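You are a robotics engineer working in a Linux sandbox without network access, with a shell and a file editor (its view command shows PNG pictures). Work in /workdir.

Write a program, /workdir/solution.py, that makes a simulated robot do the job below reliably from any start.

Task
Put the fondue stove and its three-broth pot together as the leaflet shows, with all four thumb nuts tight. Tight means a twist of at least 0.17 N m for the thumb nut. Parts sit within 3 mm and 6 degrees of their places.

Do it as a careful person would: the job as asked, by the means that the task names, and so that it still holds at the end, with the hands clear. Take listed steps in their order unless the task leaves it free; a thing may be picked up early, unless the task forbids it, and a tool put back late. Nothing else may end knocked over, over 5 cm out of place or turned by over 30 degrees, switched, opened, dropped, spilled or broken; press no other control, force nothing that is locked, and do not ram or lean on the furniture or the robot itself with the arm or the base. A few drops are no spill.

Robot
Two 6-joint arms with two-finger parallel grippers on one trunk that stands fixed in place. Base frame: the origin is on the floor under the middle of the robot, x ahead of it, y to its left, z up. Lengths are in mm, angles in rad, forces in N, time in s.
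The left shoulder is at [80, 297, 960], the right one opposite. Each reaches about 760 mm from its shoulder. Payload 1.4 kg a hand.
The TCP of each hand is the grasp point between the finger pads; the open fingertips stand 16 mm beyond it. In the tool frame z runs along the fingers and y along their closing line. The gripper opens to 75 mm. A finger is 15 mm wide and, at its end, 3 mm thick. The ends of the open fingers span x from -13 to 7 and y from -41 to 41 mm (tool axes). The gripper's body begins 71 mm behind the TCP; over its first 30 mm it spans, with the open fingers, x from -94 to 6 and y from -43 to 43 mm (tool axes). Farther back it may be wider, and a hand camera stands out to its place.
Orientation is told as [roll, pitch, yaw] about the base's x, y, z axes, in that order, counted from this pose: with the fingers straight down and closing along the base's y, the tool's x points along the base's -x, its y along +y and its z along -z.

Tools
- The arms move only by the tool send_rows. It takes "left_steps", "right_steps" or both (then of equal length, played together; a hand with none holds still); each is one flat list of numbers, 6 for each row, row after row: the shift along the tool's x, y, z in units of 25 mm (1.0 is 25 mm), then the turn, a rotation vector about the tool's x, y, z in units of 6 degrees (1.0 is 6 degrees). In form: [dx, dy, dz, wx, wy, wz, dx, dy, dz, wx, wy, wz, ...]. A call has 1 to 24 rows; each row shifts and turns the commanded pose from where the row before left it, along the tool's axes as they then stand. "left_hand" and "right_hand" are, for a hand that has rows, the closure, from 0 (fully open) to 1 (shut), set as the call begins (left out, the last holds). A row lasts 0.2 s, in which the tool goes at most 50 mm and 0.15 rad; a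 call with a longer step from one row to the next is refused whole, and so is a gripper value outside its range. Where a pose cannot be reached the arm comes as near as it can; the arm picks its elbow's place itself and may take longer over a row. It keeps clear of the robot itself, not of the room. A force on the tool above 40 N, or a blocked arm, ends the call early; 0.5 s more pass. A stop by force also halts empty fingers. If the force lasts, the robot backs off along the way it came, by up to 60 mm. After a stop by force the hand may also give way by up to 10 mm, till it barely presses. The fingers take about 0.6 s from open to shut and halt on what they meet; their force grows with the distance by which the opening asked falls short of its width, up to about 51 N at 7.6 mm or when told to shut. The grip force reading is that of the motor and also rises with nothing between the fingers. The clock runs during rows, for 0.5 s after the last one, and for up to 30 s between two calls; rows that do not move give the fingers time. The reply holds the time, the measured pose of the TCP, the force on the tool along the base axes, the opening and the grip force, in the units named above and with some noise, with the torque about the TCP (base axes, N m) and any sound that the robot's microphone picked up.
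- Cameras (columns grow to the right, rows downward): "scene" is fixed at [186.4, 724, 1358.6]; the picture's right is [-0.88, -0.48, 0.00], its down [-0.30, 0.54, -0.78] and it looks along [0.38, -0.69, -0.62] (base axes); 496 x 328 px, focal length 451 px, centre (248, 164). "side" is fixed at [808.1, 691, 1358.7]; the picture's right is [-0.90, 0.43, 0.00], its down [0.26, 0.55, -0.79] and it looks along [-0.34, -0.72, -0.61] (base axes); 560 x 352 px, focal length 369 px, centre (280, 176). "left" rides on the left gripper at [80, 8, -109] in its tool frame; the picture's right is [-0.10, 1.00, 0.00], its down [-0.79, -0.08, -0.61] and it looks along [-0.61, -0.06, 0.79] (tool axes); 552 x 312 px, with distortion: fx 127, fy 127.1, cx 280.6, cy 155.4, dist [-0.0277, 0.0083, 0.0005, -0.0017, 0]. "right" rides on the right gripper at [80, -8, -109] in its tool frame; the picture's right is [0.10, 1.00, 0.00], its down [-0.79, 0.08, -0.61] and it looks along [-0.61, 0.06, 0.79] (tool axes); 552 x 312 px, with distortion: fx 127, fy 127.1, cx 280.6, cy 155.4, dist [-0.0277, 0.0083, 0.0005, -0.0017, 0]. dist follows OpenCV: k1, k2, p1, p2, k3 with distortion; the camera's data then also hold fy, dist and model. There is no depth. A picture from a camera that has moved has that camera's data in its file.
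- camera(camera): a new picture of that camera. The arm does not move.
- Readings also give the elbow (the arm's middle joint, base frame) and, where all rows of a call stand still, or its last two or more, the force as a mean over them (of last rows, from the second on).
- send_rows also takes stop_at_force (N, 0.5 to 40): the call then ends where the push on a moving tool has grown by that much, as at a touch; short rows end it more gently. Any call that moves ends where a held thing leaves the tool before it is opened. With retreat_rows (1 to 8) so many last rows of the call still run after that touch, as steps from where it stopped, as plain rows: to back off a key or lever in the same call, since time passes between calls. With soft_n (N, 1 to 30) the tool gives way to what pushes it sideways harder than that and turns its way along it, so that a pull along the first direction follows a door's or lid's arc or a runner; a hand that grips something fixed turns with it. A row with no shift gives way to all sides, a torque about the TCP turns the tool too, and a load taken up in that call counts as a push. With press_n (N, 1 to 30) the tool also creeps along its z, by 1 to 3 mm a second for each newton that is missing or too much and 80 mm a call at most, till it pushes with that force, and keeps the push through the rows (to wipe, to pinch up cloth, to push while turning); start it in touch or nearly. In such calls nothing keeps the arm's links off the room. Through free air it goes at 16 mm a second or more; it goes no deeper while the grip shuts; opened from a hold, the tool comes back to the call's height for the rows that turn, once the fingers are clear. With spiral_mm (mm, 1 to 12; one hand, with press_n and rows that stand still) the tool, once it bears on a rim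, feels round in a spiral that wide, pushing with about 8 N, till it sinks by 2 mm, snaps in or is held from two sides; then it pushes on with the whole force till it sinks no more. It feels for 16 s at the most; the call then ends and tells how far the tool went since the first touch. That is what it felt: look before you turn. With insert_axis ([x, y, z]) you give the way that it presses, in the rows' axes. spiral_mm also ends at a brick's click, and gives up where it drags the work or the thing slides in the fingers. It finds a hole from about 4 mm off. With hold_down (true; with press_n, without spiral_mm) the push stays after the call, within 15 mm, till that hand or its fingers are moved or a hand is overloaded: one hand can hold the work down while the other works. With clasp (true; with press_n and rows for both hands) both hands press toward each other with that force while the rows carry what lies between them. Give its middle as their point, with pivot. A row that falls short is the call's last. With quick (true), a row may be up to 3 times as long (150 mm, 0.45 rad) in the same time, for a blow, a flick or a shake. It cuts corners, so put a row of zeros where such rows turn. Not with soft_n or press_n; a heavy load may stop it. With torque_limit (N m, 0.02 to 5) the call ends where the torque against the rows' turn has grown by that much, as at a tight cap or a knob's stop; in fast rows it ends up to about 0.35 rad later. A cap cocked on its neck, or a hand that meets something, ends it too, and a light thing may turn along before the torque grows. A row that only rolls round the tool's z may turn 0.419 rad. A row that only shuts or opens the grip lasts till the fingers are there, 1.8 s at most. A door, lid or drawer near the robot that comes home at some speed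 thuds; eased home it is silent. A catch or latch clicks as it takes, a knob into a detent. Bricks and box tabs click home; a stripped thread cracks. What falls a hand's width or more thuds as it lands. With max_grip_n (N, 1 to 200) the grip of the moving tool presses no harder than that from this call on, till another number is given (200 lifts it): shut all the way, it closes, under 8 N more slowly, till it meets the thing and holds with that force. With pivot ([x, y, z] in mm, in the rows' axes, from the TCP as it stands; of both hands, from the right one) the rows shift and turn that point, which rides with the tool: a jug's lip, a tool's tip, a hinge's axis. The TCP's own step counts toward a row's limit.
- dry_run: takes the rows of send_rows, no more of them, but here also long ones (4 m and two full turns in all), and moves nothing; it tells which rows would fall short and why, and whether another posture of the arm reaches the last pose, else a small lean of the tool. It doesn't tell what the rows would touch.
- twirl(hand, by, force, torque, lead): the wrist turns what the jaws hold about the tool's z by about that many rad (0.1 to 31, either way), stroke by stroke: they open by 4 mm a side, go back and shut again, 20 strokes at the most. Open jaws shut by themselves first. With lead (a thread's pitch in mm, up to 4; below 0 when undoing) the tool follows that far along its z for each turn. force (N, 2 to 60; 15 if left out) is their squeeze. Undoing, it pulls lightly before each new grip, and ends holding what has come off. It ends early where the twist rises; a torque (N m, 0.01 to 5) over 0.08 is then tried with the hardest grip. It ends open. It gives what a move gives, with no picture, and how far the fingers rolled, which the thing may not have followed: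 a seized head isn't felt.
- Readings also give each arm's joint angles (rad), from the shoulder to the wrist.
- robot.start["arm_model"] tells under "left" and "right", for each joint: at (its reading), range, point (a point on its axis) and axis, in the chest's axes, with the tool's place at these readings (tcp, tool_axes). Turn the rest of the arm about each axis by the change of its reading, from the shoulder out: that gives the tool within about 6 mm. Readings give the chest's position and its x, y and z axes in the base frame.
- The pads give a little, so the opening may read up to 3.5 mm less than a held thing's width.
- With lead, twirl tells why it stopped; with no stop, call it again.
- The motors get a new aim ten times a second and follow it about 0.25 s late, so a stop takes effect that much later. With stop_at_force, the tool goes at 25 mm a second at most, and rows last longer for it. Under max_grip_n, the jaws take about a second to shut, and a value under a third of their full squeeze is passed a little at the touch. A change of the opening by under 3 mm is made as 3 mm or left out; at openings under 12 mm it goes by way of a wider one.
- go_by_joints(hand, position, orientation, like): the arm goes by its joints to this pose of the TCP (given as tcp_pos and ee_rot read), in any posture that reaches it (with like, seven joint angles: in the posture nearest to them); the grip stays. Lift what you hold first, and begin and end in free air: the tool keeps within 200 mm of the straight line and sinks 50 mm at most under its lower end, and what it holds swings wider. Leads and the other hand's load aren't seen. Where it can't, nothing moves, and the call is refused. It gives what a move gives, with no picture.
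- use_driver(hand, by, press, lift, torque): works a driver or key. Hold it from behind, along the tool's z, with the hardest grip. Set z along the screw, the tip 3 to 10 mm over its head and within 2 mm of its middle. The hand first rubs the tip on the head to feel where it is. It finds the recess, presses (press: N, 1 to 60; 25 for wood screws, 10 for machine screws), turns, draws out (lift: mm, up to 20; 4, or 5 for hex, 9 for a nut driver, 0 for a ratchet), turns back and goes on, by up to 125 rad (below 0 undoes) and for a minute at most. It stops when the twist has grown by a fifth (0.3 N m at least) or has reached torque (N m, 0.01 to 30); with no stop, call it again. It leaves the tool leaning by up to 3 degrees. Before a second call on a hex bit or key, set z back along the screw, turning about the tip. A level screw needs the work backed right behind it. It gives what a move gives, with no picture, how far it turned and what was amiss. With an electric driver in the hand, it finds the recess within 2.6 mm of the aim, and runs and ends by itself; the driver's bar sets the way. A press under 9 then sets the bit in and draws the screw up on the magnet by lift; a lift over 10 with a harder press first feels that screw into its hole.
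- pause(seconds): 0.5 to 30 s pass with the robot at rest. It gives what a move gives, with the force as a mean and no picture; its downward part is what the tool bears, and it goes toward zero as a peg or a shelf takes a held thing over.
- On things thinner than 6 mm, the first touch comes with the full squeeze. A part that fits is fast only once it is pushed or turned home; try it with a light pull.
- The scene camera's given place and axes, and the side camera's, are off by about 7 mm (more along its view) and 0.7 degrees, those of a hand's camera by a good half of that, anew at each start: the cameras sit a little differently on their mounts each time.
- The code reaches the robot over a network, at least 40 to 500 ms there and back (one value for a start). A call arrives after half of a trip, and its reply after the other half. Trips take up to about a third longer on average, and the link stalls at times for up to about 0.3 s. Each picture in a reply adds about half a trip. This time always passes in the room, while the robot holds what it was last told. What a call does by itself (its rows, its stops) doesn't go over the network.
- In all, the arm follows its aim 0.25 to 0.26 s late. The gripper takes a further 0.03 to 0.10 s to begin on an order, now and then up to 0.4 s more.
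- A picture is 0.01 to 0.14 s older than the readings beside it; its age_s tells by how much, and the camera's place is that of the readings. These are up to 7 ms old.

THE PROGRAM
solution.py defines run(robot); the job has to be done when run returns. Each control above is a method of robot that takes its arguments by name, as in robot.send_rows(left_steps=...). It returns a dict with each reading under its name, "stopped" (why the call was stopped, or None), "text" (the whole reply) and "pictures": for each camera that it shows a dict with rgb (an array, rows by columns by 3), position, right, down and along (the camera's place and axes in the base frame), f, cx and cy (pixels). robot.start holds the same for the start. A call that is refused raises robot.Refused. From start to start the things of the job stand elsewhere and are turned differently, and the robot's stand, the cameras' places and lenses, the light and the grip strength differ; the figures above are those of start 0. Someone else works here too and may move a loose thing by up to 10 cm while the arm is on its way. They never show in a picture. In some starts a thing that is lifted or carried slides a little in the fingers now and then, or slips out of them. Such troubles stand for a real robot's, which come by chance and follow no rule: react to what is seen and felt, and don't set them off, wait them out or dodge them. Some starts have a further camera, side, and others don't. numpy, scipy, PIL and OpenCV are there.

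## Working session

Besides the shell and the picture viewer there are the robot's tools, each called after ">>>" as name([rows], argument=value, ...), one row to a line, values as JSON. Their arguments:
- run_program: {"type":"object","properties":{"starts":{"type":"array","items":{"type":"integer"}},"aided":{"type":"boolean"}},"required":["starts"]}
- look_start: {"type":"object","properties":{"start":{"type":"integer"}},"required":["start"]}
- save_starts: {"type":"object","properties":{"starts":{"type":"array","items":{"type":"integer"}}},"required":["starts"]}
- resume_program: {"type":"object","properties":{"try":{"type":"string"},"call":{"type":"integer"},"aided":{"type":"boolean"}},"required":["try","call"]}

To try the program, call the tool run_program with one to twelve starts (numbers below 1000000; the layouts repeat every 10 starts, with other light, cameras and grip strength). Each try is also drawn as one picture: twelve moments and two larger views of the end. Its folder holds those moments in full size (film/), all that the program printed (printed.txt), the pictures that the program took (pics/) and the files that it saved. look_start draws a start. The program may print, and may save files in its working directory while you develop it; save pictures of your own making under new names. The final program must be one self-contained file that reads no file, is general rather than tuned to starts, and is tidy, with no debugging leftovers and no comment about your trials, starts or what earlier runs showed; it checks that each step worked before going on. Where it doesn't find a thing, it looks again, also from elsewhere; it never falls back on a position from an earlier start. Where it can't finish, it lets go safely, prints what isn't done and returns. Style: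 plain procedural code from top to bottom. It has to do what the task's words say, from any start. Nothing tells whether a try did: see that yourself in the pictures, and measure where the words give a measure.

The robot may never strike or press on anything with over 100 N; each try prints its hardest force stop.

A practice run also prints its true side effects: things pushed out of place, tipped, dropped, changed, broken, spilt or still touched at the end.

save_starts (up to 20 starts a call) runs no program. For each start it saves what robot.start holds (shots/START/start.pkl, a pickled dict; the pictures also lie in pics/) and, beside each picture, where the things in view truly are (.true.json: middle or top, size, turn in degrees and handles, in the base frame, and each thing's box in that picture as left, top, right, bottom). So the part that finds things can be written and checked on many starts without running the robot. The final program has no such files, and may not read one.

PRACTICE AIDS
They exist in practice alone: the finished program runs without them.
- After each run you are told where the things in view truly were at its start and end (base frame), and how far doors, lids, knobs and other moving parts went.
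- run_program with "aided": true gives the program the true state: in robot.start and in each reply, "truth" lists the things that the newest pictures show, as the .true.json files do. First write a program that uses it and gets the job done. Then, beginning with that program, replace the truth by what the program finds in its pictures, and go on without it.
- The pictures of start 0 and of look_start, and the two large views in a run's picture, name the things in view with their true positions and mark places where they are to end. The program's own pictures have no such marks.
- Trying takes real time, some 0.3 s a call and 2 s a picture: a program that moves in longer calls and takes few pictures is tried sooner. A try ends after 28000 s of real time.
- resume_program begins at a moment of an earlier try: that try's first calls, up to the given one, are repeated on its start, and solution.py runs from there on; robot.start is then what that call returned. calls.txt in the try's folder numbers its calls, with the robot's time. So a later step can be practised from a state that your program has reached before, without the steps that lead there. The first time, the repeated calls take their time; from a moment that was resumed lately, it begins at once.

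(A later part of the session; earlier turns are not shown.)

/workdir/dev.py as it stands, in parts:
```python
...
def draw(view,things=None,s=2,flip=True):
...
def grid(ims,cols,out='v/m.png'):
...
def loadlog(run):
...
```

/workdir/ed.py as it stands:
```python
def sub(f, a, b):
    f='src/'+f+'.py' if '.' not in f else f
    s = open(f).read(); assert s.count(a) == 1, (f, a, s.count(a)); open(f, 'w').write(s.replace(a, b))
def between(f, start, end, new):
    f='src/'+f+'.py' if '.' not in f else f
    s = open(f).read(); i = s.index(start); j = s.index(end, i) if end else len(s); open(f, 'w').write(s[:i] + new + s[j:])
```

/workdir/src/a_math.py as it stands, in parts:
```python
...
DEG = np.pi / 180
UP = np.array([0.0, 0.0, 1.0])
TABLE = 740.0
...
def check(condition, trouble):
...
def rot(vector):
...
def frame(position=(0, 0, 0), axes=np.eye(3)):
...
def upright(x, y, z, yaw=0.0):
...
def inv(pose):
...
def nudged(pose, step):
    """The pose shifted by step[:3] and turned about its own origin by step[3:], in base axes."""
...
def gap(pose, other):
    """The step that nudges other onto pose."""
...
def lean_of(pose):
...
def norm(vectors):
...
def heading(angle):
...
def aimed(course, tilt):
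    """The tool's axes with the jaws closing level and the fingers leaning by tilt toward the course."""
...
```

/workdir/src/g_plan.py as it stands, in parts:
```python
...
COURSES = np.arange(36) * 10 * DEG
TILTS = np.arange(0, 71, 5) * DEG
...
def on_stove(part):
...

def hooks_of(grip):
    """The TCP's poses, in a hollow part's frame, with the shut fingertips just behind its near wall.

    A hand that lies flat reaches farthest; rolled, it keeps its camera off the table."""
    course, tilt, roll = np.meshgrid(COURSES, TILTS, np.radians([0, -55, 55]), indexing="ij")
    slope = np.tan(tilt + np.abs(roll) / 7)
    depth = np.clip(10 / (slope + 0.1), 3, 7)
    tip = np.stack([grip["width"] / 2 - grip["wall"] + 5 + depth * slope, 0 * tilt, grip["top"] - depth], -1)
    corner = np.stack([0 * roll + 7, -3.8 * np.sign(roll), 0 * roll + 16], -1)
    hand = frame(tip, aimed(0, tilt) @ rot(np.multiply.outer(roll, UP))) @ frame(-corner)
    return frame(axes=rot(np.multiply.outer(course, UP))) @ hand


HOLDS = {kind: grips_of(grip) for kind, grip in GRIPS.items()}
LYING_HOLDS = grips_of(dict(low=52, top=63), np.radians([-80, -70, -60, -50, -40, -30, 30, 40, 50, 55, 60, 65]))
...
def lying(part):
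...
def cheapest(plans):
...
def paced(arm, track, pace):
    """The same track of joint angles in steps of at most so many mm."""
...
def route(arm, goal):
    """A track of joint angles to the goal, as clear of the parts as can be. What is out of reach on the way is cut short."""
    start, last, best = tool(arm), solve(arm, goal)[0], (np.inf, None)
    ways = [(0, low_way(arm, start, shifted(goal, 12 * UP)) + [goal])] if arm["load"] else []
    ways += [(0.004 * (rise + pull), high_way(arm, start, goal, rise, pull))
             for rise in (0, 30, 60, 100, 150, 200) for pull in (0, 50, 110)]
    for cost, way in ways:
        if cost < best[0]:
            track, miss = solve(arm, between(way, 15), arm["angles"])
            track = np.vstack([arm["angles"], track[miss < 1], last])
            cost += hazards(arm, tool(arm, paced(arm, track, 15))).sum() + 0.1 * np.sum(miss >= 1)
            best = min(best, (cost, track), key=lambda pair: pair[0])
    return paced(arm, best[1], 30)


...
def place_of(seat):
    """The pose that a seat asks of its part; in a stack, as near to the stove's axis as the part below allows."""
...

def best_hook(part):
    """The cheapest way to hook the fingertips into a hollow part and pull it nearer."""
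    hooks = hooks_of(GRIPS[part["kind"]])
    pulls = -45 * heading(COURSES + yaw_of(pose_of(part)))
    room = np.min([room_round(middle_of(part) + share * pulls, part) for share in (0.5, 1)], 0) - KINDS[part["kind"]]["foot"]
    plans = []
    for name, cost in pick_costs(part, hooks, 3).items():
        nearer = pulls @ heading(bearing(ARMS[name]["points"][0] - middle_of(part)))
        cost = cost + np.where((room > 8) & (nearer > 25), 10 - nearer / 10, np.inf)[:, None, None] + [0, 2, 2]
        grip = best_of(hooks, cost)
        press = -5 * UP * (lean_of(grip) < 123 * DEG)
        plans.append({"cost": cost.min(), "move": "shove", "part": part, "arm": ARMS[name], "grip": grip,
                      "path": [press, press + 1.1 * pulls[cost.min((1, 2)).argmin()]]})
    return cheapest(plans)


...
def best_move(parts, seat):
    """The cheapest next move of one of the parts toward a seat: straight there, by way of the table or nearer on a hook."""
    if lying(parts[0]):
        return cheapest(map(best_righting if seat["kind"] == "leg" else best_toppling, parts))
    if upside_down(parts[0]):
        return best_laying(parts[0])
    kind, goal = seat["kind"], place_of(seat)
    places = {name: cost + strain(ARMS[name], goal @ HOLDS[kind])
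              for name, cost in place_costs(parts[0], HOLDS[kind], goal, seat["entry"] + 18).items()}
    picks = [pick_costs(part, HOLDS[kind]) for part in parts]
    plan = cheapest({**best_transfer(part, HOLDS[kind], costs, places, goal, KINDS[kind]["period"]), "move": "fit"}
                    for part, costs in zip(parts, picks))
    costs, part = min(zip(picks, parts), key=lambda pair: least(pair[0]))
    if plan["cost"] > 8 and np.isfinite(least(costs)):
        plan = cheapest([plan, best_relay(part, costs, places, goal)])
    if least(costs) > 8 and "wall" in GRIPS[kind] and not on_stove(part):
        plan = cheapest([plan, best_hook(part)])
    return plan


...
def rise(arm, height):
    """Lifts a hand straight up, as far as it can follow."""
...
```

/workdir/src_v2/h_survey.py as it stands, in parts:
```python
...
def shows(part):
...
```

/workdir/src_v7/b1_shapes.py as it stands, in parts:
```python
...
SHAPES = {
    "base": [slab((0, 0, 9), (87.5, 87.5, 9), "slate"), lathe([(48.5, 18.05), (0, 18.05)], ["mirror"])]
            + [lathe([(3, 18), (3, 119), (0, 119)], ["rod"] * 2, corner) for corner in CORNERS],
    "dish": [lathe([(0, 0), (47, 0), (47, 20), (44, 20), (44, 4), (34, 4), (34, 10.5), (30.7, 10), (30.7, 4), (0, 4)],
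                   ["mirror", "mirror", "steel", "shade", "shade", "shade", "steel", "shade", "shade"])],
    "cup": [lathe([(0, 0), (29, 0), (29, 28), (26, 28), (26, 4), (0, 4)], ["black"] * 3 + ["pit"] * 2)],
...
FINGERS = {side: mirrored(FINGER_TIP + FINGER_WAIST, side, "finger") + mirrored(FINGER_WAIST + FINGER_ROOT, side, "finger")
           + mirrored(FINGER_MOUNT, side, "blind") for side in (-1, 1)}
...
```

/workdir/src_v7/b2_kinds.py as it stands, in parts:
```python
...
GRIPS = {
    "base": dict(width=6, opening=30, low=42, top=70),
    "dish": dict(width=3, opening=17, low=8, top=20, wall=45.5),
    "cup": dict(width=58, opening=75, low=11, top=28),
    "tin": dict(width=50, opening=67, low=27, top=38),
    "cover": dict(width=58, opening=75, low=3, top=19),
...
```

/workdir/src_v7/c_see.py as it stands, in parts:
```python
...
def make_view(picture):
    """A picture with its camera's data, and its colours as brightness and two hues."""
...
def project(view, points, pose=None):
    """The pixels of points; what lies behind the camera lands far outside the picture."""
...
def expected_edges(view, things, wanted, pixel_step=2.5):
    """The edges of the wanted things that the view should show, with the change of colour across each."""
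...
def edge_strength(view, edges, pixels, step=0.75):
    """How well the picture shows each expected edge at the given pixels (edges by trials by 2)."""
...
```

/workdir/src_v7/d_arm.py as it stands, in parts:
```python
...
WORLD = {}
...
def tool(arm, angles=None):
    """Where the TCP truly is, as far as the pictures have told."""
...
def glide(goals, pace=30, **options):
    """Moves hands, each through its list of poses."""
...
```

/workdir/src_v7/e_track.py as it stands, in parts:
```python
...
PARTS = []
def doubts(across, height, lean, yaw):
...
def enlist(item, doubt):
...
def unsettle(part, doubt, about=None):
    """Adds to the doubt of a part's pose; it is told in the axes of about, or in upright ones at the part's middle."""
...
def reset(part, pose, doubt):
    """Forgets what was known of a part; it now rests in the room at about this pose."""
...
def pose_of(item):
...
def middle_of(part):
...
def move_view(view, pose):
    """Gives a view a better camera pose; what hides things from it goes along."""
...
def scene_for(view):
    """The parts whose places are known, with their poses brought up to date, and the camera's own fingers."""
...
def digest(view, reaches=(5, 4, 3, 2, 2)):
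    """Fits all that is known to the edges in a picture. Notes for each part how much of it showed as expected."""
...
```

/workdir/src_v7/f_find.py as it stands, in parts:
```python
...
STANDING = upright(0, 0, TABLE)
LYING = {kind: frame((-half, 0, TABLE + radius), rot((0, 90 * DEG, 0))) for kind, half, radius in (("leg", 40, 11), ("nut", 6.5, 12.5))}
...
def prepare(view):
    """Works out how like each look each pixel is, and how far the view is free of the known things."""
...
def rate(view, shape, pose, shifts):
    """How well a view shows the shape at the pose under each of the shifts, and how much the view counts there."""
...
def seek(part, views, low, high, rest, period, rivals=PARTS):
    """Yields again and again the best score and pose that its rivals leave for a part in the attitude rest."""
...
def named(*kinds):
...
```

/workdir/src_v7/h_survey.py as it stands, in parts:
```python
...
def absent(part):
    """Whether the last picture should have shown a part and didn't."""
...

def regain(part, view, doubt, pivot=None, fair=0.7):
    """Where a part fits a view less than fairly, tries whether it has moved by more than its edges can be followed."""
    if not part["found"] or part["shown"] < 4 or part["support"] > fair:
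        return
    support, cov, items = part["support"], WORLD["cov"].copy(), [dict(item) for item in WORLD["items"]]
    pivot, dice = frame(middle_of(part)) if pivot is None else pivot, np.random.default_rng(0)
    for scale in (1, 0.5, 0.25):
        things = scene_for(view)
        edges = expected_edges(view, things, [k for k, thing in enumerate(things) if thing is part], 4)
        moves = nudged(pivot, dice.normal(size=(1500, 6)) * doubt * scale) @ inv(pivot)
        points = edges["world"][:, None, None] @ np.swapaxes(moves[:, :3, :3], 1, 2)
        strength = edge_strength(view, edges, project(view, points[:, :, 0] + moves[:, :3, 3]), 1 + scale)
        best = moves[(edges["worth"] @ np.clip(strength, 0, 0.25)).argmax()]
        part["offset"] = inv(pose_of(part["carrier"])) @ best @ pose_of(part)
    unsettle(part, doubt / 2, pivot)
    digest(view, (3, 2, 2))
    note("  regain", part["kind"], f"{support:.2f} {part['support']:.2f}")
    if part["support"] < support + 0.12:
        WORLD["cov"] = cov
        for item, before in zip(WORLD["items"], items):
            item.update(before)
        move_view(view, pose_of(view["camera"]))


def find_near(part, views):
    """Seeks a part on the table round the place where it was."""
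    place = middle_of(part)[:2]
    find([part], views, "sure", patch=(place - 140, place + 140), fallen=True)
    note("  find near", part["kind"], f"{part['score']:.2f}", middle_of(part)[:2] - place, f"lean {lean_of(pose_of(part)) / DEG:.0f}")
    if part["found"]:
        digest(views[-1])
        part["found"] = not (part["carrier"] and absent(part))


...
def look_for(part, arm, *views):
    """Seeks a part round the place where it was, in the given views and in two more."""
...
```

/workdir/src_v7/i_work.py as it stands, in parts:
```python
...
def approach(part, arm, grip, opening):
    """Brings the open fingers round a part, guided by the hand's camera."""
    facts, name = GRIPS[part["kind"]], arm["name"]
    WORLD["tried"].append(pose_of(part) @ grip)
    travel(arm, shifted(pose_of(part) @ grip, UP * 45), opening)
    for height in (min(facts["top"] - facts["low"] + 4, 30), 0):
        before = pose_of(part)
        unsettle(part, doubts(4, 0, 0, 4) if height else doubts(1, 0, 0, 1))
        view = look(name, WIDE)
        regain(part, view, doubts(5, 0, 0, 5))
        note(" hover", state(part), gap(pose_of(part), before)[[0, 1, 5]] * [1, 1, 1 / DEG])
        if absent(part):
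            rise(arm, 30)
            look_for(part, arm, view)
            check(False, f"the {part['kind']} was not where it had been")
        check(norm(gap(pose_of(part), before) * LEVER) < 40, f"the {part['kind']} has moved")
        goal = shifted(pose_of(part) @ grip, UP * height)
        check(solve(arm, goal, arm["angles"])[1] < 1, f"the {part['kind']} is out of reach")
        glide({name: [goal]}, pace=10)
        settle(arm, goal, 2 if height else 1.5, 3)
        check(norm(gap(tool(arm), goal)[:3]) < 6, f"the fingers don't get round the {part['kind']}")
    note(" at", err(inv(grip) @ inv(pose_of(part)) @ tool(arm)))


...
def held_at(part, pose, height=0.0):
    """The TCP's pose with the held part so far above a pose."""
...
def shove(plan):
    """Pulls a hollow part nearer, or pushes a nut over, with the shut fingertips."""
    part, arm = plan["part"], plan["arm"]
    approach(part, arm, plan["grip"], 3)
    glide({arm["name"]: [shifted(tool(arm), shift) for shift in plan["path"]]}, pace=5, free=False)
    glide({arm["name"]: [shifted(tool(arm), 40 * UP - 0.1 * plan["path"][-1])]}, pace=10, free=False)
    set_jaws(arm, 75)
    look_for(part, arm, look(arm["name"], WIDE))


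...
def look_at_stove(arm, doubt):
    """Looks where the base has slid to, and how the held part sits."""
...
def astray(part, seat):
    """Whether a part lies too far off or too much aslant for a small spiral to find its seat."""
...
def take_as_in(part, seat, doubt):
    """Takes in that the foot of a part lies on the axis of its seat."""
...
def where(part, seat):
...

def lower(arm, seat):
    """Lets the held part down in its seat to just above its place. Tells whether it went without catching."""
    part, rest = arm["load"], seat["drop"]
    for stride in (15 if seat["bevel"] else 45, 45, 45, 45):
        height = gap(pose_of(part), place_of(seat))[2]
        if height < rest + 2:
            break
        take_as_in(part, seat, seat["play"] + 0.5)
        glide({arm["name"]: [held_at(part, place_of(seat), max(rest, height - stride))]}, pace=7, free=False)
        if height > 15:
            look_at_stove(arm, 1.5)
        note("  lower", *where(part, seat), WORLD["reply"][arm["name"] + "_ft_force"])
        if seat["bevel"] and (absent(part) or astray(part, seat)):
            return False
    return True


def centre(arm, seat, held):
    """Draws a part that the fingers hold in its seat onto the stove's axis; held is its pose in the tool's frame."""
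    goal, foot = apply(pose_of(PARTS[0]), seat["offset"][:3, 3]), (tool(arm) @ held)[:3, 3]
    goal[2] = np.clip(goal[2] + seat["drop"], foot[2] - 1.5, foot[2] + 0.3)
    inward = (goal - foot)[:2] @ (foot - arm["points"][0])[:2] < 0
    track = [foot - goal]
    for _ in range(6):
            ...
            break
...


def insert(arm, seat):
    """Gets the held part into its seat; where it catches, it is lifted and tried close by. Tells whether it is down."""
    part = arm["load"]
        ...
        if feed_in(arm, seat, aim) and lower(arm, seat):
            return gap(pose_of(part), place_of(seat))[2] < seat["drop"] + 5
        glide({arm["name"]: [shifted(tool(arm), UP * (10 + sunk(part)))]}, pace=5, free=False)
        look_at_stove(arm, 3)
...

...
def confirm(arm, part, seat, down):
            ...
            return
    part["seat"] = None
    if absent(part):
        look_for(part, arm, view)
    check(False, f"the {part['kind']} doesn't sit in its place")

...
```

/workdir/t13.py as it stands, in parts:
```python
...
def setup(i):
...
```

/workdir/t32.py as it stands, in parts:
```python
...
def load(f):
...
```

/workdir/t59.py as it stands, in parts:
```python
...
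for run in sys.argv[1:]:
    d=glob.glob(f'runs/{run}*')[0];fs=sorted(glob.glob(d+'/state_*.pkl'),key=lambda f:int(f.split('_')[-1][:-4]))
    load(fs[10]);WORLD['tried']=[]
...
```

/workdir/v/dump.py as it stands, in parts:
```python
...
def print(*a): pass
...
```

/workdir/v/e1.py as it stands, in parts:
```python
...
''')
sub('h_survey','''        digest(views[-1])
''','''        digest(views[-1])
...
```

```bash
cd /workdir && python - <<'E'
exec(open('ed.py').read())
sub('g_plan','return paced(arm, best[1], 30)','return paced(arm, best[1], 20 if arm["load"] else 30)')
E
cat > t71.py <<'E'
# t71.py runs: standing vs lying votes at the hovers over nuts on the table
exec(open('dev.py').read())
def mock(L,S,n):
    v=make_view(next(iter(L[n][2]['pictures'].values())));v['pose']=S[n]['pose'];v['blinds']=[]
    T=[dict(kind=k,pose=P,offset=P,carrier=None,found=True,support=s,shown=sh,shape=SHAPES[k] if k!='finger' else FINGERS[1 if y>0 else -1]) for k,P,s,sh,y in S[n]['things']]
    PARTS[:]=[t for t in T if t['kind']!='finger'];v['fingers']=[t for t in T if t['kind']=='finger'];return v
def true_at(L,n,word,place):
    T=next((r['truth'] for _,_,r in L[n::-1] if r.get('truth')),[])
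    return min(((norm(np.array(t['centre'])-place),round(t.get('tilt',0))) for t in T if word in t['name']),default=(99,0))
if __name__=='__main__':
  for run in [os.path.basename(d) for a in sys.argv[1:] for d in sorted(glob.glob(f'runs/{a}*'))]:
    L=loadlog(run);S=pickle.load(open(f'runs/{run}/seen.pkl','rb'))
    for line in open(f'runs/{run}/notes.txt'):
        w=line.split()
        if w[1:3]!=['hover','nut']: continue
        n=int(w[0]);v=mock(L,S,n);nut=min(named('nut'),key=lambda p:norm(middle_of(p)-S[n]['tool'][:3,3]));c=middle_of(nut)
        if c[2]>770 or norm(c-S[n]['tool'][:3,3])>70: continue
        d,tilt=true_at(L,n,'nut',c)
        if d>25: continue
        nut['found']=False;prepare(v);t0=time.time()
        a,b=(next(seek(nut,[v],c[:2]-12,c[:2]+12,rest,per))[0] for rest,per in((STANDING,0),(LYING['nut'],180)))
        print(run,n,'truth',int(60<tilt<120),'believed',int(lean_of(nut['pose'])>1 and lean_of(nut['pose'])<2),f"sup {nut['support']:.2f} h {S[n]['tool'][2,3]-TABLE:.0f} stand {a:.2f} lie {b:.2f} t {time.time()-t0:.1f}",flush=True)
E
export OMP_NUM_THREADS=1 OPENBLAS_NUM_THREADS=1; (python t71.py 023 > v/a.txt &  python t71.py 024 > v/b.txt; wait); cat v/a.txt v/b.txt > v/att.txt; python - <<'E'
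import numpy as np
R=[l.split() for l in open('/workdir/v/att.txt')]
A=np.array([[float(r[k]) for k in (3,5,7,9,11,13,15)] for r in R])
np.set_printoptions(precision=2,suppress=True)
for t in (0,1):
    B=A[A[:,0]==t];print('truth lying',t,len(B),'ratio lie/stand pct',np.percentile(B[:,5]/B[:,4],[0,5,25,50,75,95,100]),'support(right)',np.percentile(B[B[:,1]==t][:,2],[0,5,25,50]),'t',B[:,6].mean())
for r,a in zip(R,A):
    if a[0]!=a[1] or (a[5]/a[4]>0.95 if a[0]==0 else a[5]/a[4]<1.15): print(*r)
E
```

```text
truth lying 0 130 ratio lie/stand pct [0.49 0.57 0.61 0.64 0.71 0.8  0.94] support(right) [0.09 0.82 0.92 0.96] t 0.16384615384615386
truth lying 1 46 ratio lie/stand pct [0.64 0.74 1.11 1.38 1.63 1.95 4.  ] support(right) [0.   0.31 0.78 0.94] t 0.16304347826086954
023_start86 84 truth 1 believed 1 sup 0.60 h 79 stand 0.75 lie 0.65 t 0.1
023_start86 99 truth 1 believed 1 sup 0.77 h 77 stand 0.75 lie 0.71 t 0.1
023_start86 102 truth 1 believed 1 sup 0.75 h 50 stand 0.64 lie 0.55 t 0.1
023_start87 64 truth 1 believed 1 sup 0.83 h 48 stand 0.54 lie 0.60 t 0.1
023_start87 77 truth 1 believed 1 sup 0.31 h 50 stand 0.67 lie 0.47 t 0.1
023_start90 75 truth 1 believed 1 sup 1.00 h 76 stand 0.66 lie 0.74 t 0.2
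023_start90 77 truth 1 believed 1 sup 1.00 h 50 stand 0.68 lie 0.66 t 0.2
023_start91 64 truth 1 believed 1 sup 0.31 h 76 stand 0.80 lie 0.51 t 0.1
023_start91 67 truth 1 believed 1 sup 0.41 h 49 stand 0.69 lie 0.45 t 0.1
023_start99 132 truth 1 believed 1 sup 0.92 h 48 stand 0.70 lie 0.70 t 0.2
024_start109 812 truth 1 believed 0 sup 0.56 h 71 stand 0.52 lie 0.69 t 0.3
024_start109 815 truth 1 believed 0 sup 0.49 h 34 stand 0.60 lie 0.65 t 0.1
024_start109 822 truth 1 believed 0 sup 0.76 h 61 stand 0.65 lie 0.68 t 0.1
024_start109 824 truth 1 believed 0 sup 0.54 h 35 stand 0.61 lie 0.60 t 0.2
```

```bash
cd /workdir && cat > t72.py <<'E'
exec(open('t71.py').read().split("if __name__")[0])
ims=[]
for a in sys.argv[1:]:
    run,n=a.split(':');n=int(n);run=os.path.basename(glob.glob(f'runs/{run}*')[0]);L=loadlog(run);S=pickle.load(open(f'runs/{run}/seen.pkl','rb'))
    v=mock(L,S,n);nut=min(named('nut'),key=lambda p:norm(middle_of(p)-S[n]['tool'][:3,3]));c=middle_of(nut);nut['found']=False;prepare(v)
    F=[next(seek(nut,[v],c[:2]-12,c[:2]+12,rest,per)) for rest,per in((STANDING,0),(LYING['nut'],180))]
    px=project(v,c[None])[0];s=4
    for f in [None]+F:
        im=draw(v,f and [dict(kind='nut',pose=f[1],shape=SHAPES['nut'])],s,False);x,y=(px*s).astype(int)
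        im=im[max(y-70,0):y+70,x-70:x+70][::-1,::-1].copy();cv2.putText(im,f'{f[0]:.2f}' if f else a[9:],(3,12),0,.4,(0,255,255));ims.append(im)
grid(ims,9)
E
export OMP_NUM_THREADS=1 OPENBLAS_NUM_THREADS=1; python t72.py 023_start86:84 023_start86:99 023_start86:102 023_start87:77 023_start91:64 023_start91:67 023_start90:77 023_start99:132 024_start109:824; grep -n '"nut"' src/b1_shapes.py src/b0_solids.py | cut -c1-250; sort -k16 -n v/att.txt | awk '$4==0 && $14/$12>0.78' | head
```

```text
src/b1_shapes.py:23:    "nut": [lathe([(3, 0), (11.3, 0), (12.5, 1.2), (12.5, 11.8), (11.3, 13), (3, 13), (3, 0)], ["brass"] * 5 + ["hole"])],
023_start87 22 truth 0 believed 0 sup 0.92 h 33 stand 0.51 lie 0.41 t 0.1
024_start101 790 truth 0 believed 0 sup 1.00 h 70 stand 0.82 lie 0.66 t 0.1
024_start101 895 truth 0 believed 0 sup 1.00 h 71 stand 0.81 lie 0.65 t 0.1
024_start106 673 truth 0 believed 0 sup 0.98 h 32 stand 0.55 lie 0.44 t 0.1
024_start109 985 truth 0 believed 0 sup 1.00 h 65 stand 0.78 lie 0.64 t 0.1
024_start97 730 truth 0 believed 0 sup 0.09 h 71 stand 0.16 lie 0.15 t 0.1
023_start89 29 truth 0 believed 0 sup 0.83 h 32 stand 0.38 lie 0.31 t 0.2
023_start99 91 truth 0 believed 0 sup 0.81 h 33 stand 0.35 lie 0.31 t 0.2
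024_start103 815 truth 0 believed 0 sup 0.88 h 31 stand 0.51 lie 0.42 t 0.2
024_start97 717 truth 0 believed 0 sup 0.48 h 67 stand 0.60 lie 0.47 t 0.3
```

View /workdir/v/m.png

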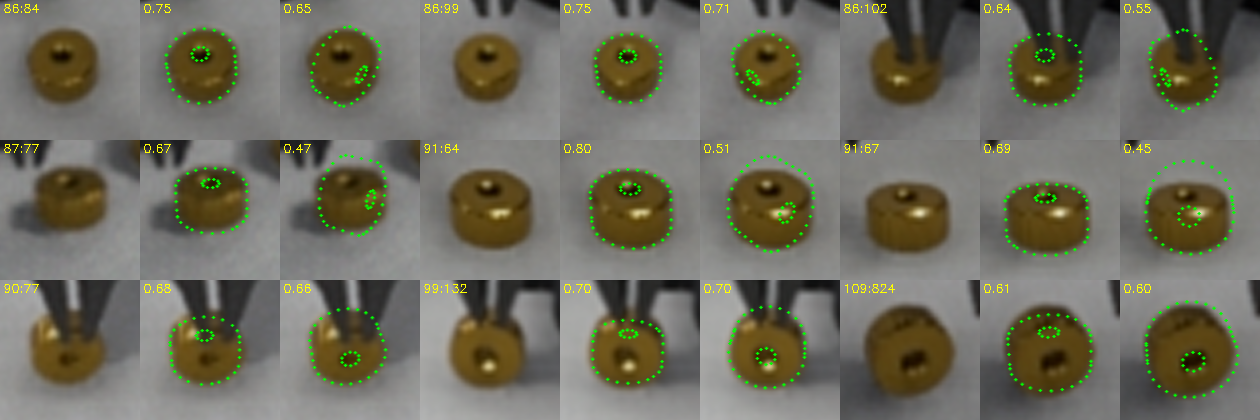

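```bash
cd /workdir && python - <<'E'
exec(open('ed.py').read())
between('h_survey','def regain(part','def find_near(','''def memo():
    return WORLD["cov"].copy(), [dict(item) for item in WORLD["items"]]


def fits_better(part, view, earlier, least):
    """Whether a part shows at least so well in a view at the pose just given to it; if not, all is set back as it was earlier."""
    digest(view, (3, 2, 2))
    note("  regain", part["kind"], f"{least:.2f} {part['support']:.2f}")
    if part["support"] >= least:
        return True
    WORLD["cov"] = earlier[0]
    for item, before in zip(WORLD["items"], earlier[1]):
        item.update(before)
    move_view(view, pose_of(view["camera"]))
    return False


def regain(part, view, doubt, pivot=None, fair=0.7):
    """Where a part fits a view less than fairly, tries whether it has moved by more than its edges can be followed."""
    if not part["found"] or part["shown"] < 4 or part["support"] > fair:
        return
    earlier, dice = memo(), np.random.default_rng(0)
    pivot = frame(middle_of(part)) if pivot is None else pivot
    for scale in (1, 0.5, 0.25):
        things = scene_for(view)
        edges = expected_edges(view, things, [k for k, thing in enumerate(things) if thing is part], 4)
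        moves = nudged(pivot, dice.normal(size=(1500, 6)) * doubt * scale) @ inv(pivot)
        points = edges["world"][:, None, None] @ np.swapaxes(moves[:, :3, :3], 1, 2)
        strength = edge_strength(view, edges, project(view, points[:, :, 0] + moves[:, :3, 3]), 1 + scale)
        best = moves[(edges["worth"] @ np.clip(strength, 0, 0.25)).argmax()]
        part["offset"] = inv(pose_of(part["carrier"])) @ best @ pose_of(part)
    unsettle(part, doubt / 2, pivot)
    fits_better(part, view, earlier, part["support"] + 0.12)


def turns_out_otherwise(nut, view):
    """From afar, a nut on its rim looks much like one that lies flat. Tells whether a close view shows the other of the two."""
    if on_stove(nut) or absent(nut) or nut["support"] > 0.85:
        return False
    earlier, place, rest = memo(), middle_of(nut)[:2], (STANDING, 0) if lying(nut) else (LYING["nut"], 180)
    nut["found"] = False
    prepare(view)
    reset(nut, next(seek(nut, [view], place - 16, place + 16, *rest))[1], doubts(3, 0.02, 0.01, 6))
    return fits_better(nut, view, earlier, nut["support"] + 0.08)


''')
sub('i_work','''            check(False, f"the {part['kind']} was not where it had been")
''','''            check(False, f"the {part['kind']} was not where it had been")
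        check(part["kind"] != "nut" or not turns_out_otherwise(part, view), "a nut doesn't rest the way it seemed to")
''')
E
cat > t73.py <<'E'
exec(open('t71.py').read().split("if __name__")[0])
O=[]
def note(*a): O.append(a[-1])
for run in [os.path.basename(d) for a in sys.argv[1:] for d in sorted(glob.glob(f'runs/{a}*'))]:
    L=loadlog(run);S=pickle.load(open(f'runs/{run}/seen.pkl','rb'))
    for line in open(f'runs/{run}/notes.txt'):
        w=line.split()
        if w[1:3]!=['hover','nut']: continue
        n=int(w[0]);v=mock(L,S,n);nut=min(named('nut'),key=lambda p:norm(middle_of(p)-S[n]['tool'][:3,3]));c=middle_of(nut)
        if c[2]>770 or norm(c-S[n]['tool'][:3,3])>70: continue
        d,tilt=true_at(L,n,'nut',c)
        WORLD.update(cov=np.zeros((0,0)),items=[]);enlist(nut,np.zeros(6));v['camera']=dict(carrier=None,offset=v['pose']);nut['support']=float(w[3].split('/')[0]);was=lying(nut);s=nut['support'];nut['support']=min(s,.85);O.clear()
        turns_out_otherwise(nut,v)
        if O: print(run,n,'tilt',tilt,'believed',int(was),f'{s:.2f}',O[0].split()[1],flush=True)
E
export OMP_NUM_THREADS=1 OPENBLAS_NUM_THREADS=1; (python t73.py 023 > v/a.txt &  python t73.py 024 > v/b.txt; wait); cat v/a.txt v/b.txt | wc -l; cat v/a.txt v/b.txt | awk '$8>$7-0.12 || ($4>60 && $4<120)!=$6'
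```

```text
257
023_start86 84 tilt 90 believed 1 0.65 1.00
023_start86 86 tilt 90 believed 1 0.57 1.00
023_start86 99 tilt 90 believed 1 0.77 1.00
023_start86 102 tilt 90 believed 1 0.75 1.00
023_start87 77 tilt 90 believed 1 0.41 0.84
023_start87 89 tilt 90 believed 0 1.00 0.64
023_start87 91 tilt 90 believed 0 0.97 0.35
023_start87 130 tilt 90 believed 1 0.68 1.00
023_start87 136 tilt 90 believed 0 0.90 0.46
023_start87 138 tilt 90 believed 0 0.63 0.53
023_start90 77 tilt 90 believed 1 1.00 0.92
023_start91 64 tilt 90 believed 1 0.44 1.00
023_start91 67 tilt 90 believed 1 0.41 0.92
023_start91 121 tilt 90 believed 0 0.95 0.58
023_start91 123 tilt 90 believed 0 0.92 0.42
023_start91 164 tilt 90 believed 1 0.40 1.00
023_start91 166 tilt 90 believed 1 0.45 0.94
023_start91 177 tilt 90 believed 1 0.59 1.00
023_start91 179 tilt 90 believed 1 0.45 1.00
023_start91 190 tilt 90 believed 0 1.00 0.49
023_start91 192 tilt 90 believed 0 0.90 0.29
023_start99 45 tilt 90 believed 1 0.00 1.00
023_start99 48 tilt 90 believed 1 0.00 1.00
024_start106 418 tilt 0 believed 1 0.87 0.68
024_start106 977 tilt 0 believed 1 1.00 0.67
024_start109 487 tilt 90 believed 0 0.95 0.61
024_start109 489 tilt 90 believed 0 0.92 0.43
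024_start109 812 tilt 90 believed 0 0.52 1.00
024_start109 815 tilt 90 believed 0 0.50 1.00
024_start109 822 tilt 90 believed 0 0.76 1.00
024_start109 824 tilt 90 believed 0 0.64 0.96
024_start92 468 tilt 0 believed 1 0.70 0.46
024_start92 1348 tilt 0 believed 1 0.75 0.39
024_start94 988 tilt 90 believed 0 1.00 0.44
024_start94 990 tilt 90 believed 0 0.95 0.36
024_start97 717 tilt 0 believed 0 0.48 0.43
024_start97 720 tilt 0 believed 0 0.59 0.59
024_start97 739 tilt 0 believed 0 0.47 0.57
024_start97 741 tilt 0 believed 0 0.60 0.54
```

```bash
cd /workdir && python - <<'E'
exec(open('ed.py').read())
sub('h_survey','if on_stove(nut) or absent(nut) or nut["support"] > 0.85:','if on_stove(nut) or nut["support"] > 0.85:')
sub('h_survey','return fits_better(nut, view, earlier, nut["support"] + 0.08)','return fits_better(nut, view, earlier, max(0.75, nut["support"] + 0.08))')
sub('i_work','''        check(part["kind"] != "nut" or not turns_out_otherwise(part, view), "a nut doesn't rest the way it seemed to")
''','')
sub('i_work','''        if absent(part):
            rise(arm, 30)''','''        check(part["kind"] != "nut" or not turns_out_otherwise(part, view), "a nut doesn't rest the way it seemed to")
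        if absent(part):
            rise(arm, 30)''')
E
cat > t74.py <<'E'
exec(open('t71.py').read().split("if __name__")[0])
for run in [os.path.basename(d) for a in sys.argv[1:] for d in sorted(glob.glob(f'runs/{a}*'))]:
    L=loadlog(run);S=pickle.load(open(f'runs/{run}/seen.pkl','rb'));N=open(f'runs/{run}/notes.txt').read().split('\n')
    for i,line in enumerate(N):
        w=line.split()
        if w[1:2]!=['left']: continue
        bad=any("doesn't sit" in l for l in N[i+1:i+2])
        n=int(w[0]);v=mock(L,S,n);sup,sh=map(float,w[3].split('/'))
        part=min(named(w[2]),key=lambda p:abs(p['shown']-sh)+30*abs(p['support']-sup));prepare(v)
        sc,c=rate(v,part['shape'],part['pose'],np.zeros((1,3)))
        print(run,n,w[2],int(bad),w[3],f'{sc[0]:.2f} {c[0]:.2f}',' '.join(w[4:10]) if bad else '')
E
export OMP_NUM_THREADS=1 OPENBLAS_NUM_THREADS=1; (python t74.py 021 022_start7[0-5] > v/a.txt &  python t74.py 024 022_start83 > v/b.txt; wait); cat v/a.txt v/b.txt | awk '$4==1'; cat v/a.txt v/b.txt | awk '$4==0{print $3,$6}' | python -c "
import sys,numpy as np,collections
D=collections.defaultdict(list)
for l in sys.stdin: D[l.split()[0]].append(float(l.split()[1]))
for k,v in D.items(): print(k,len(v),np.percentile(v,[0,5,25,50]).round(2))"; grep 024_start109 v/b.txt | tail -5
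```

```text
021_start53 1602 guard 1 0.76/69 0.46 0.78 [7.7 -1.7 4.8 -0.8 -4.1 4.8]
021_start55 843 nut 1 0.90/31 0.55 0.68 [10. 0.6 -0.4 0.2 -1.5 -3.3]
021_start56 119 tin 1 0.78/24 0.65 0.43 [4.3 1.5 -1.7 5.2 -6.7 -5.8]
021_start67 1357 guard 1 0.58/73 0.39 0.93 [-8.7 4.3 6.3 3.6 5.9 -2.4]
022_start71 1075 nut 1 0.77/27 0.52 0.68 [0.1 0.5 -4.6 0.1 -0.5 1.2]
022_start71 1111 nut 1 0.99/25 0.67 0.74 [-0.6 -0.5 -4.2 0.1 -0.9 -0.4]
022_start71 1146 nut 1 0.93/25 0.56 0.61 [-0.5 -0.3 -4.8 0. -0.8 -1.4]
022_start71 1178 nut 1 0.94/28 0.57 0.81 [-0.2 -0.6 -5. 0.5 -0.8 0.9]
022_start71 1211 nut 1 0.92/24 0.56 0.67 [-0.6 -0.5 -5.1 -0.2 -0.3 -0.5]
022_start71 1244 nut 1 0.89/26 0.51 0.89 [-0.4 -0.3 -4.9 0.2 -0.8 -0.4]
022_start71 1279 nut 1 0.93/25 0.54 0.67 [-0.3 -0.7 -4.6 0.5 -1.2 -0.]
022_start75 169 tin 1 0.80/26 0.56 0.45 [1.3 0.5 0.1 0.9 -6.4 -0.1]
024_start101 245 snuffer 1 0.97/42 0.62 0.92 [5.8 4. 1.7 1.5 -7.2 -5.9]
024_start101 764 nut 1 0.90/25 0.46 0.56 [-0.5 -0.4 -5.3 -0.6 0.7 0.]
024_start101 870 nut 1 0.88/22 0.57 0.63 [1.8 -0.3 -5.8 -4.2 -5.3 5.1]
024_start101 1364 nut 1 0.95/26 0.55 0.74 [-1.2 -0.5 -4.5 0.1 -0.9 -0.]
024_start106 463 nut 1 0.91/28 0.61 0.49 [-0.3 -0.1 -4.9 -0.5 0. 0.4]
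024_start109 955 nut 1 0.69/15 0.21 0.64 [-1.8 6.9 -11.8 15.6 1.2 -7.6]
024_start92 856 nut 1 0.82/23 0.44 0.49 [0.8 -0.2 -5. -0.7 1.2 1.7]
024_start94 647 nut 1 0.90/24 0.53 0.49 [-0.1 0.5 -5. 0.1 0.7 -1.]
024_start95 716 nut 1 0.90/31 0.50 0.51 [-0.5 -0.4 -4.7 0. -0.5 -0.4]
024_start97 308 leg 1 0.43/58 0.12 0.53 [11.5 4.9 110. 5.4 -4.3 -4.1]
022_start83 191 tin 1 0.85/31 0.49 0.42 [2.3 1.8 0.3 0.7 -8.6 1.3]
dish 30 [0.37 0.38 0.42 0.5 ]
cup 30 [0.57 0.62 0.7  0.74]
tin 36 [0.33 0.36 0.58 0.62]
cover 30 [0.47 0.49 0.55 0.56]
snuffer 43 [0.45 0.5  0.55 0.6 ]
leg 121 [0.1  0.4  0.54 0.58]
ring 29 [0.55 0.57 0.61 0.66]
nut 142 [0.19 0.48 0.57 0.62]
pot 31 [0.27 0.31 0.35 0.37]
divider 24 [0.34 0.34 0.42 0.44]
guard 27 [0.32 0.34 0.38 0.42]
024_start109 695 nut 0 1.00/41 0.64 0.77 
024_start109 951 nut 0 0.58/31 0.19 1.29 
024_start109 953 nut 0 0.78/26 0.22 0.64 
024_start109 955 nut 1 0.69/15 0.21 0.64 [-1.8 6.9 -11.8 15.6 1.2 -7.6]
024_start109 1016 nut 0 1.00/38 0.63 0.93 
```

```bash
cd /workdir && python - <<'E'
exec(open('ed.py').read())
sub('h_survey','''def memo():''','''def shows(part, view):
    """Whether a view shows a part where it is believed to be, and in its own colours."""
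    prepare(view)
    return not absent(part) and rate(view, part["shape"], pose_of(part), np.zeros((1, 3)))[0][0] > 0.3


def memo():''')
sub('i_work','''    part["seat"] = None
    if absent(part):
        look_for(part, arm, view)
    check(False, f"the {part['kind']} doesn't sit''','''    part["seat"] = None
    if not shows(part, view):
        look_for(part, arm, view)
    check(False, f"the {part['kind']} doesn't sit''')
E
awk '$1>=255 && $1<=330' runs/024_start97/notes.txt | cut -c1-150; awk '$1>=712 && $1<=760' runs/024_start97/notes.txt | cut -c1-130
```

```text
255  probe leg 0.71/49 [1.3 -1.2 -8.9 0.4 0.3 -0.6]
257   lower leg 0.91/50 [2.2 -0.9 -48.5 -0.3 -0.5 -0.1] [-0.6, 1.8, 3.4]
259   lower leg 0.94/52 [2.6 -0.9 -88. -0.5 -0.3 -0.] [0.8, 0.5, 2.0]
260   lower leg 0.94/52 [2.6 -1.7 -89. -0.4 -0.6 0.] [0.9, 0.0, 1.8]
261   lower leg 0.94/52 [2.7 -1.7 -89.3 -0.3 -0.7 0.1] [-0.5, 1.5, 3.7]
265  left leg 0.99/96 [0.4 -0.1 1. -0.1 0.2 -0.1] base 0.82/92 [561.5 -38.2 -0.5]
265 fit leg [627.9 -105.7 758.] right cost 6.5 tilt 65 
269   regain leg 0.55 0.30
269  hover leg 0.55/90 [0.4 1.8 -0.]
271   regain leg 0.59 0.11
271  hover leg 0.59/85 [0.1 -0.4 -0.]
272  at [0.1 -0.1 0.6 -0.1 -0.1 0.1]
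273  width 19.4 54.2
274   regain leg 0.46 0.44
274  shut leg 0.46/55 [1.1 0.4 -0.6 0.2 0.4 -0.1]
276  lifted leg 0.39/52 [-1.6 0.5 -0.9 0.2 -0.3 -0.2] 19.4 [3.1, 3.8, -2.2]
278  over leg 0.44/44 base 0.78/89 [0.7 0.1 120.9 -0.3 0.5 0.4]
280   above leg 0.42/44 [-0.9 -1.1 9.1 -0.5 0.6 -0.2]
291   sunk leg 0.42/44 [-0.8 0. -9. -0.5 2.1 -0.3]
292  probe leg 0.44/44 [-1.1 0.1 -9. -0.6 2.1 -0.4]
294   regain leg 0.29 0.79
294   regain base 0.55 0.50
294   lower leg 0.79/31 [3.9 7.1 -16.5 -0.2 3.5 1.2] [-11.0, -8.6, 15.5]
296   regain leg 0.51 0.57
296   regain base 0.24 0.39
296   lower leg 0.68/27 [21. 20.6 -17.7 4.5 -5.4 6.2] [-11.7, -9.1, 18.5]
298   regain base 0.38 0.51
298   lower leg 0.42/44 [-1. -7.2 -20.6 2.6 -8.1 -5.2] [-3.0, -1.5, 13.2]
300   regain base 0.16 0.43
300   lower leg 0.42/41 [9.8 -2.1 -21.8 3.7 -6.8 -2.6] [-11.8, -10.1, 16.6]
304   regain base 0.15 0.30
304   regain leg 0.07 0.12
304  left leg 0.07/56 [11.5 -3.6 85.4 3.9 -7.4 -2.8] base 0.30/27 [570.4 -31.9 5.2]
306   regain base 0.62 0.61
306   regain leg 0.09 0.27
306  left leg 0.27/57 [23.4 -5.5 104.4 4.5 -9.5 -3.5] base 0.60/154 [574.6 -42.5 6.]
308   regain base 0.20 0.39
308   regain leg 0.14 0.43
308  left leg 0.43/58 [11.5 4.9 110. 5.4 -4.3 -4.1] base 0.35/42 [573. -42.7 10.7]
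308 TROUBLE the leg doesn't sit in its place 
308 fit leg [651.3 -96.1 758.] right cost 1.5 tilt 60 
310   regain leg 0.15 0.29
310  hover leg 0.29/79 [3.1 6.3 17.8]
315    finds leg 0.39 [ 647. -100.  780.] 0; 0.21 [694. -53. 751.] 90; 0.47 [ 648. -100.  798.] 0; 0.26 [ 664. -102.  789.] 6; 0.29 [681. -65. 753.] 1
315   find near leg 0.47 [-13.9 -9.8] lean 0
315    TRUE ([656.0, -94.0, 798.0], 0) believed [649. -101. 798.] 1 True 0.98
315 TROUBLE the leg was not where it had been 
315 fit leg [647.6 -99.3 758.] right cost 1.4 tilt 60 
317  hover leg 1.00/95 [-1.4 0.3 -0.]
319  hover leg 1.00/84 [0.3 0.3 -0.1]
321  at [-0.8 -1.1 0.4 0.1 -0.1 0.1]
322  width 19.4 54.2
323  shut leg 0.96/59 [0.4 0.4 -1.4 0.1 -0.2 -0.1]
325  lifted leg 0.97/51 [0.6 0.4 -1.6 0.1 -0.4 -0.1] 19.4 [0.5, 0.1, -1.6]
327  over leg 0.95/52 base 0.77/63 [0.8 -0.7 118.5 0.1 -0.4 0.3]
329   above leg 0.99/53 [0.6 -0.8 10.5 0.3 -0.1 -0.2]
712   seen 6.2 nut 0.92/35 [67.4 67. 108.5] base 0.87/46 [572.9 -40.8 5.9]
712  tight 6.16 nut 0.92/35 [67.4 67. 108.5]
712 fit nut [646.5 -100.5 854.] right cost 3.6 tilt 50 
717   regain nut 0.04 0.48
717  hover nut 0.48/35 [9. 24.2 3.8]
720   regain nut 0.03 0.59
720  hover nut 0.59/32 [10.8 17.8 -1.5]
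723 TROUBLE the fingers don't get round the nut 
726 park nut [398. 106.3 740.] left cost 4.3 tilt 20 
730   regain nut 0.00 0.09
730  hover nut 0.00/40 [-0.1 0. 0.]
735    finds nut 0.63 [423. 229. 746.] 0; 0.45 [419. 229. 752.] 90; 0.11 [655. -99. 860.] 0; 0.00 [  0.   0. 746.] 0;
735   find near nut 0.63 [-20. -42.7] lean 0
735    TRUE ([429.0, 232.0, 746.0], 0) believed [423. 229. 746.] 0 True 0.85
735 TROUBLE the nut was not where it had been 
735 fit nut [646.5 -99.9 854.] right cost 4.3 tilt 50 
739   regain nut 0.04 0.47
739  hover nut 0.47/36 [15. 13.4 -3.2]
741   regain nut 0.60 0.56
741  hover nut 0.60/43 [-2. -2.4 0.]
745 TROUBLE the fingers don't get round the nut 
748 fit nut [646.9 -99.8 854.] right cost 5.6 tilt 50 
750  hover nut 1.00/49 [-8.6 -3.3 0.]
752  hover nut 0.81/40 [-2.9 2.5 0.]
753  at [-1.4 -0.9 -0.9 0.2 0.1 0.4]
754  width 23.4 54.1
755  shut nut 0.85/31 [2.3 0.8 -0.7 0.1 0.6 -0.6]
757  lifted nut 0.80/27 [2. 0.9 -0.1 0.1 0.7 -0.7] 23.4 [0.8, -0.1, -2.9]
759  over nut 0.85/20 base 0.95/48 [-1.3 -0.3 30.3 -0.2 0.1 0.9]
```

```bash
cd /workdir && python - <<'E'
exec(open('ed.py').read())
between('g_plan','def hooks_of(grip):','HOLDS = {','''def hooks_of(edge, top):
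    """The TCP's poses round a point on the table, with the shut fingertips just behind an edge that lies so far beyond it.

    A hand that lies flat reaches farthest; rolled, it keeps its camera off the table."""
    course, tilt, roll = np.meshgrid(COURSES, TILTS, np.radians([0, -55, 55]), indexing="ij")
    slope = np.tan(tilt + np.abs(roll) / 7)
    depth = np.clip(10 / (slope + 0.1), 3, 7)
    tip = np.stack([edge + 5 + depth * slope, 0 * tilt, top - depth], -1)
    corner = np.stack([0 * roll + 7, -3.8 * np.sign(roll), 0 * roll + 16], -1)
    hand = frame(tip, aimed(0, tilt) @ rot(np.multiply.outer(roll, UP))) @ frame(-corner)
    return frame(axes=rot(np.multiply.outer(course, UP))) @ hand


''')
between('g_plan','def best_hook(part):','    room = np.min([room_round','''def best_hook(part):
    """The cheapest way to hook the fingertips into a hollow part, or behind a fallen leg, and pull it nearer."""
    facts, pulls = GRIPS[part["kind"]], -45 * heading(COURSES)
    hooks = hooks_of(2, facts["width"]) if lying(part) else hooks_of(facts["width"] / 2 - facts["wall"], facts["top"])
    hooks = inv(pose_of(part)) @ upright(*middle_of(part)[:2], TABLE) @ hooks
''')
sub('g_plan','''    if lying(parts[0]):
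        return cheapest(map(best_righting if seat["kind"] == "leg" else best_toppling, parts))
''','''    if lying(parts[0]):
        plan = cheapest(map(best_righting if seat["kind"] == "leg" else best_toppling, parts))
        return plan if plan["cost"] < 25 or seat["kind"] == "nut" else cheapest([plan, *map(best_hook, parts)])
''')
between('i_work','def lower(arm, seat):','def centre(','''def lower(arm, seat):
    """Lets the held part down in its seat to just above its place, or till it binds. Tells whether it stayed in the seat."""
    part, rest = arm["load"], seat["drop"]
    for stride in (15 if seat["bevel"] else 35, 45, 45, 45):
        height = gap(pose_of(part), place_of(seat))[2]
        if height < rest + 2:
            break
        take_as_in(part, seat, seat["play"] + 0.5)
        goal = held_at(part, place_of(seat), max(rest, height - stride))
        glide({arm["name"]: [goal]}, pace=7, free=False)
        if gap(tool(arm), goal)[2] > 18 and not seat["bevel"]:
            break
        if height > 15:
            look_at_stove(arm, 1.5)
        note("  lower", *where(part, seat), WORLD["reply"][arm["name"] + "_ft_force"])
        if seat["bevel"] and (absent(part) or astray(part, seat)):
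            return False
    return True


''')
sub('i_work','''it is lifted and tried close by. Tells whether it is down."""''','''it is lifted and tried close by. Tells whether it is well in."""''')
sub('i_work','''[2] < seat["drop"] + 5
''','''[2] < max(seat["drop"] + 5, seat["entry"] - 10)
''')
sub('i_work','"""Pulls a hollow part nearer, or pushes a nut over','"""Pulls a part nearer, or pushes a nut over')
E
cat t31.py
```

```text
exec(open('t13.py').read().split("if __name__")[0])
for i in map(int,sys.argv[1:]):
    setup(i)
    for seat in WORLD['seats'][:5]: named(seat['kind'])[0].update(carrier=PARTS[0],offset=seat['offset'].copy(),seat=seat)
    legs=sorted(named('leg'),key=lambda p:norm(pose_of(p)[:2,3]-[60,300]));homes=[pose_of(l) for l in legs]
    for j in (0,2,3):
        leg=legs[j];others=[l for l in legs if l is not leg]
        for l,seat in zip(others,WORLD['seats'][5:]): l.update(carrier=PARTS[0],offset=seat['offset'].copy())
        o=f'{i} r{norm(homes[j][:2,3]-[60,300]):.0f} ';t0=time.time()
        for yaw in (0,45,90,135):
            leg.update(carrier=None,offset=upright(*homes[j][:2,3],0,yaw*DEG)@LYING)
            if room_round(apply(pose_of(leg),SKINS['leg']),leg).min()<1: o+=' | x';continue
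            p=best_righting(leg)
            o+=f" | {yaw}: {p['cost']:.1f}"+(f" {'lie' if lean_of(p['goal'])>1 else 'up'} {p['arm']['name'][0]} s{p['slant']/DEG:.0f} t{180-lean_of(p['grip'])/DEG:.0f}" if np.isfinite(p['cost']) else '')
        print(o,f'{time.time()-t0:.0f}s',flush=True)
for n,a in ARMS.items(): print(n,strain(a,station(*HOMES[n])[None]),solve(a,station(*HOMES[n]))[0]/DEG)
```

```bash
cd /workdir && cat > t75.py <<'E'
# coverage of a lying leg over the table (layout 2, stack on the base, other legs seated)
exec(open('t13.py').read().split("if __name__")[0])
setup(int(sys.argv[1]))
for seat in WORLD['seats'][:5]: named(seat['kind'])[0].update(carrier=PARTS[0],offset=seat['offset'].copy(),seat=seat)
legs=named('leg');leg=legs[0]
for l,seat in zip(legs[1:],WORLD['seats'][5:]): l.update(carrier=PARTS[0],offset=seat['offset'].copy())
for p in named('nut','ring'): p['found']=False
for a in sys.argv[2:]:
    x,y=map(float,a.split(','));o=f'{a} r{norm(np.array([x,y])-[80,297]):.0f}';t0=time.time()
    for yaw in (0,45,90,135):
        leg.update(carrier=None,offset=upright(x,y,0,yaw*DEG)@LYING['leg'])
        p=best_move([leg],WORLD['seats'][8])
        o+=f" | {yaw}: {p['cost']:.1f}"+(f" {p['move']} {p['arm']['name'][0]} t{180-lean_of(p['grip'])/DEG:.0f}" if np.isfinite(p['cost']) else '')
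    print(o,f'{time.time()-t0:.0f}s',flush=True)
E
export OMP_NUM_THREADS=1 OPENBLAS_NUM_THREADS=1; (timeout 500 python t75.py 2 762,150 740,200 700,200 > v/a.txt & timeout 500 python t75.py 2 780,200 720,250 660,200 > v/b.txt; wait); cat v/a.txt v/b.txt; grep -n "def best_hook" -A20 src/g_plan.py
```

```text
762,150 r698 | 0: 13.6 shove l t142 | 45: 13.3 shove l t104 | 90: 13.2 shove l t63 | 135: 14.0 shove l t29 31s
740,200 r667 | 0: 3.3 park l t40 | 45: 10.4 park l t40 | 90: 9.9 shove l t72 | 135: 7.3 park l t40 13s
700,200 r628 | 0: 1.7 park l t40 | 45: 5.5 park l t40 | 90: 7.9 shove l t82 | 135: 3.0 park l t40 13s
780,200 r707 | 0: 15.4 shove l t148 | 45: 15.3 shove l t113 | 90: 15.0 shove l t72 | 135: 15.6 shove l t35 30s
720,250 r642 | 0: 1.8 park l t40 | 45: 6.2 park l t40 | 90: 8.7 shove l t90 | 135: 4.7 park l t40 13s
660,200 r588 | 0: 0.9 park l t50 | 45: 3.9 park l t40 | 90: 6.6 park l t40 | 135: 1.6 park l t50 8s
316:def best_hook(part):
317-    """The cheapest way to hook the fingertips into a hollow part, or behind a fallen leg, and pull it nearer."""
318-    facts, pulls = GRIPS[part["kind"]], -45 * heading(COURSES)
319-    hooks = hooks_of(2, facts["width"]) if lying(part) else hooks_of(facts["width"] / 2 - facts["wall"], facts["top"])
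320-    hooks = inv(pose_of(part)) @ upright(*middle_of(part)[:2], TABLE) @ hooks
321-    room = np.min([room_round(middle_of(part) + share * pulls, part) for share in (0.5, 1)], 0) - KINDS[part["kind"]]["foot"]
322-    plans = []
323-    for name, cost in pick_costs(part, hooks, 3).items():
324-        nearer = pulls @ heading(bearing(ARMS[name]["points"][0] - middle_of(part)))
325-        cost = cost + np.where((room > 8) & (nearer > 25), 10 - nearer / 10, np.inf)[:, None, None] + [0, 2, 2]
326-        grip = best_of(hooks, cost)
327-        press = -5 * UP * (lean_of(grip) < 123 * DEG)
328-        plans.append({"cost": cost.min(), "move": "shove", "part": part, "arm": ARMS[name], "grip": grip,
329-                      "path": [press, press + 1.1 * pulls[cost.min((1, 2)).argmin()]]})
330-    return cheapest(plans)
331-
332-
333-def best_toppling(nut):
334-    """The cheapest way to push over a nut that stands on its rim; if that can be, so that its lower face comes on top."""
335-    plans = []
336-    for side in (1, -1):
```

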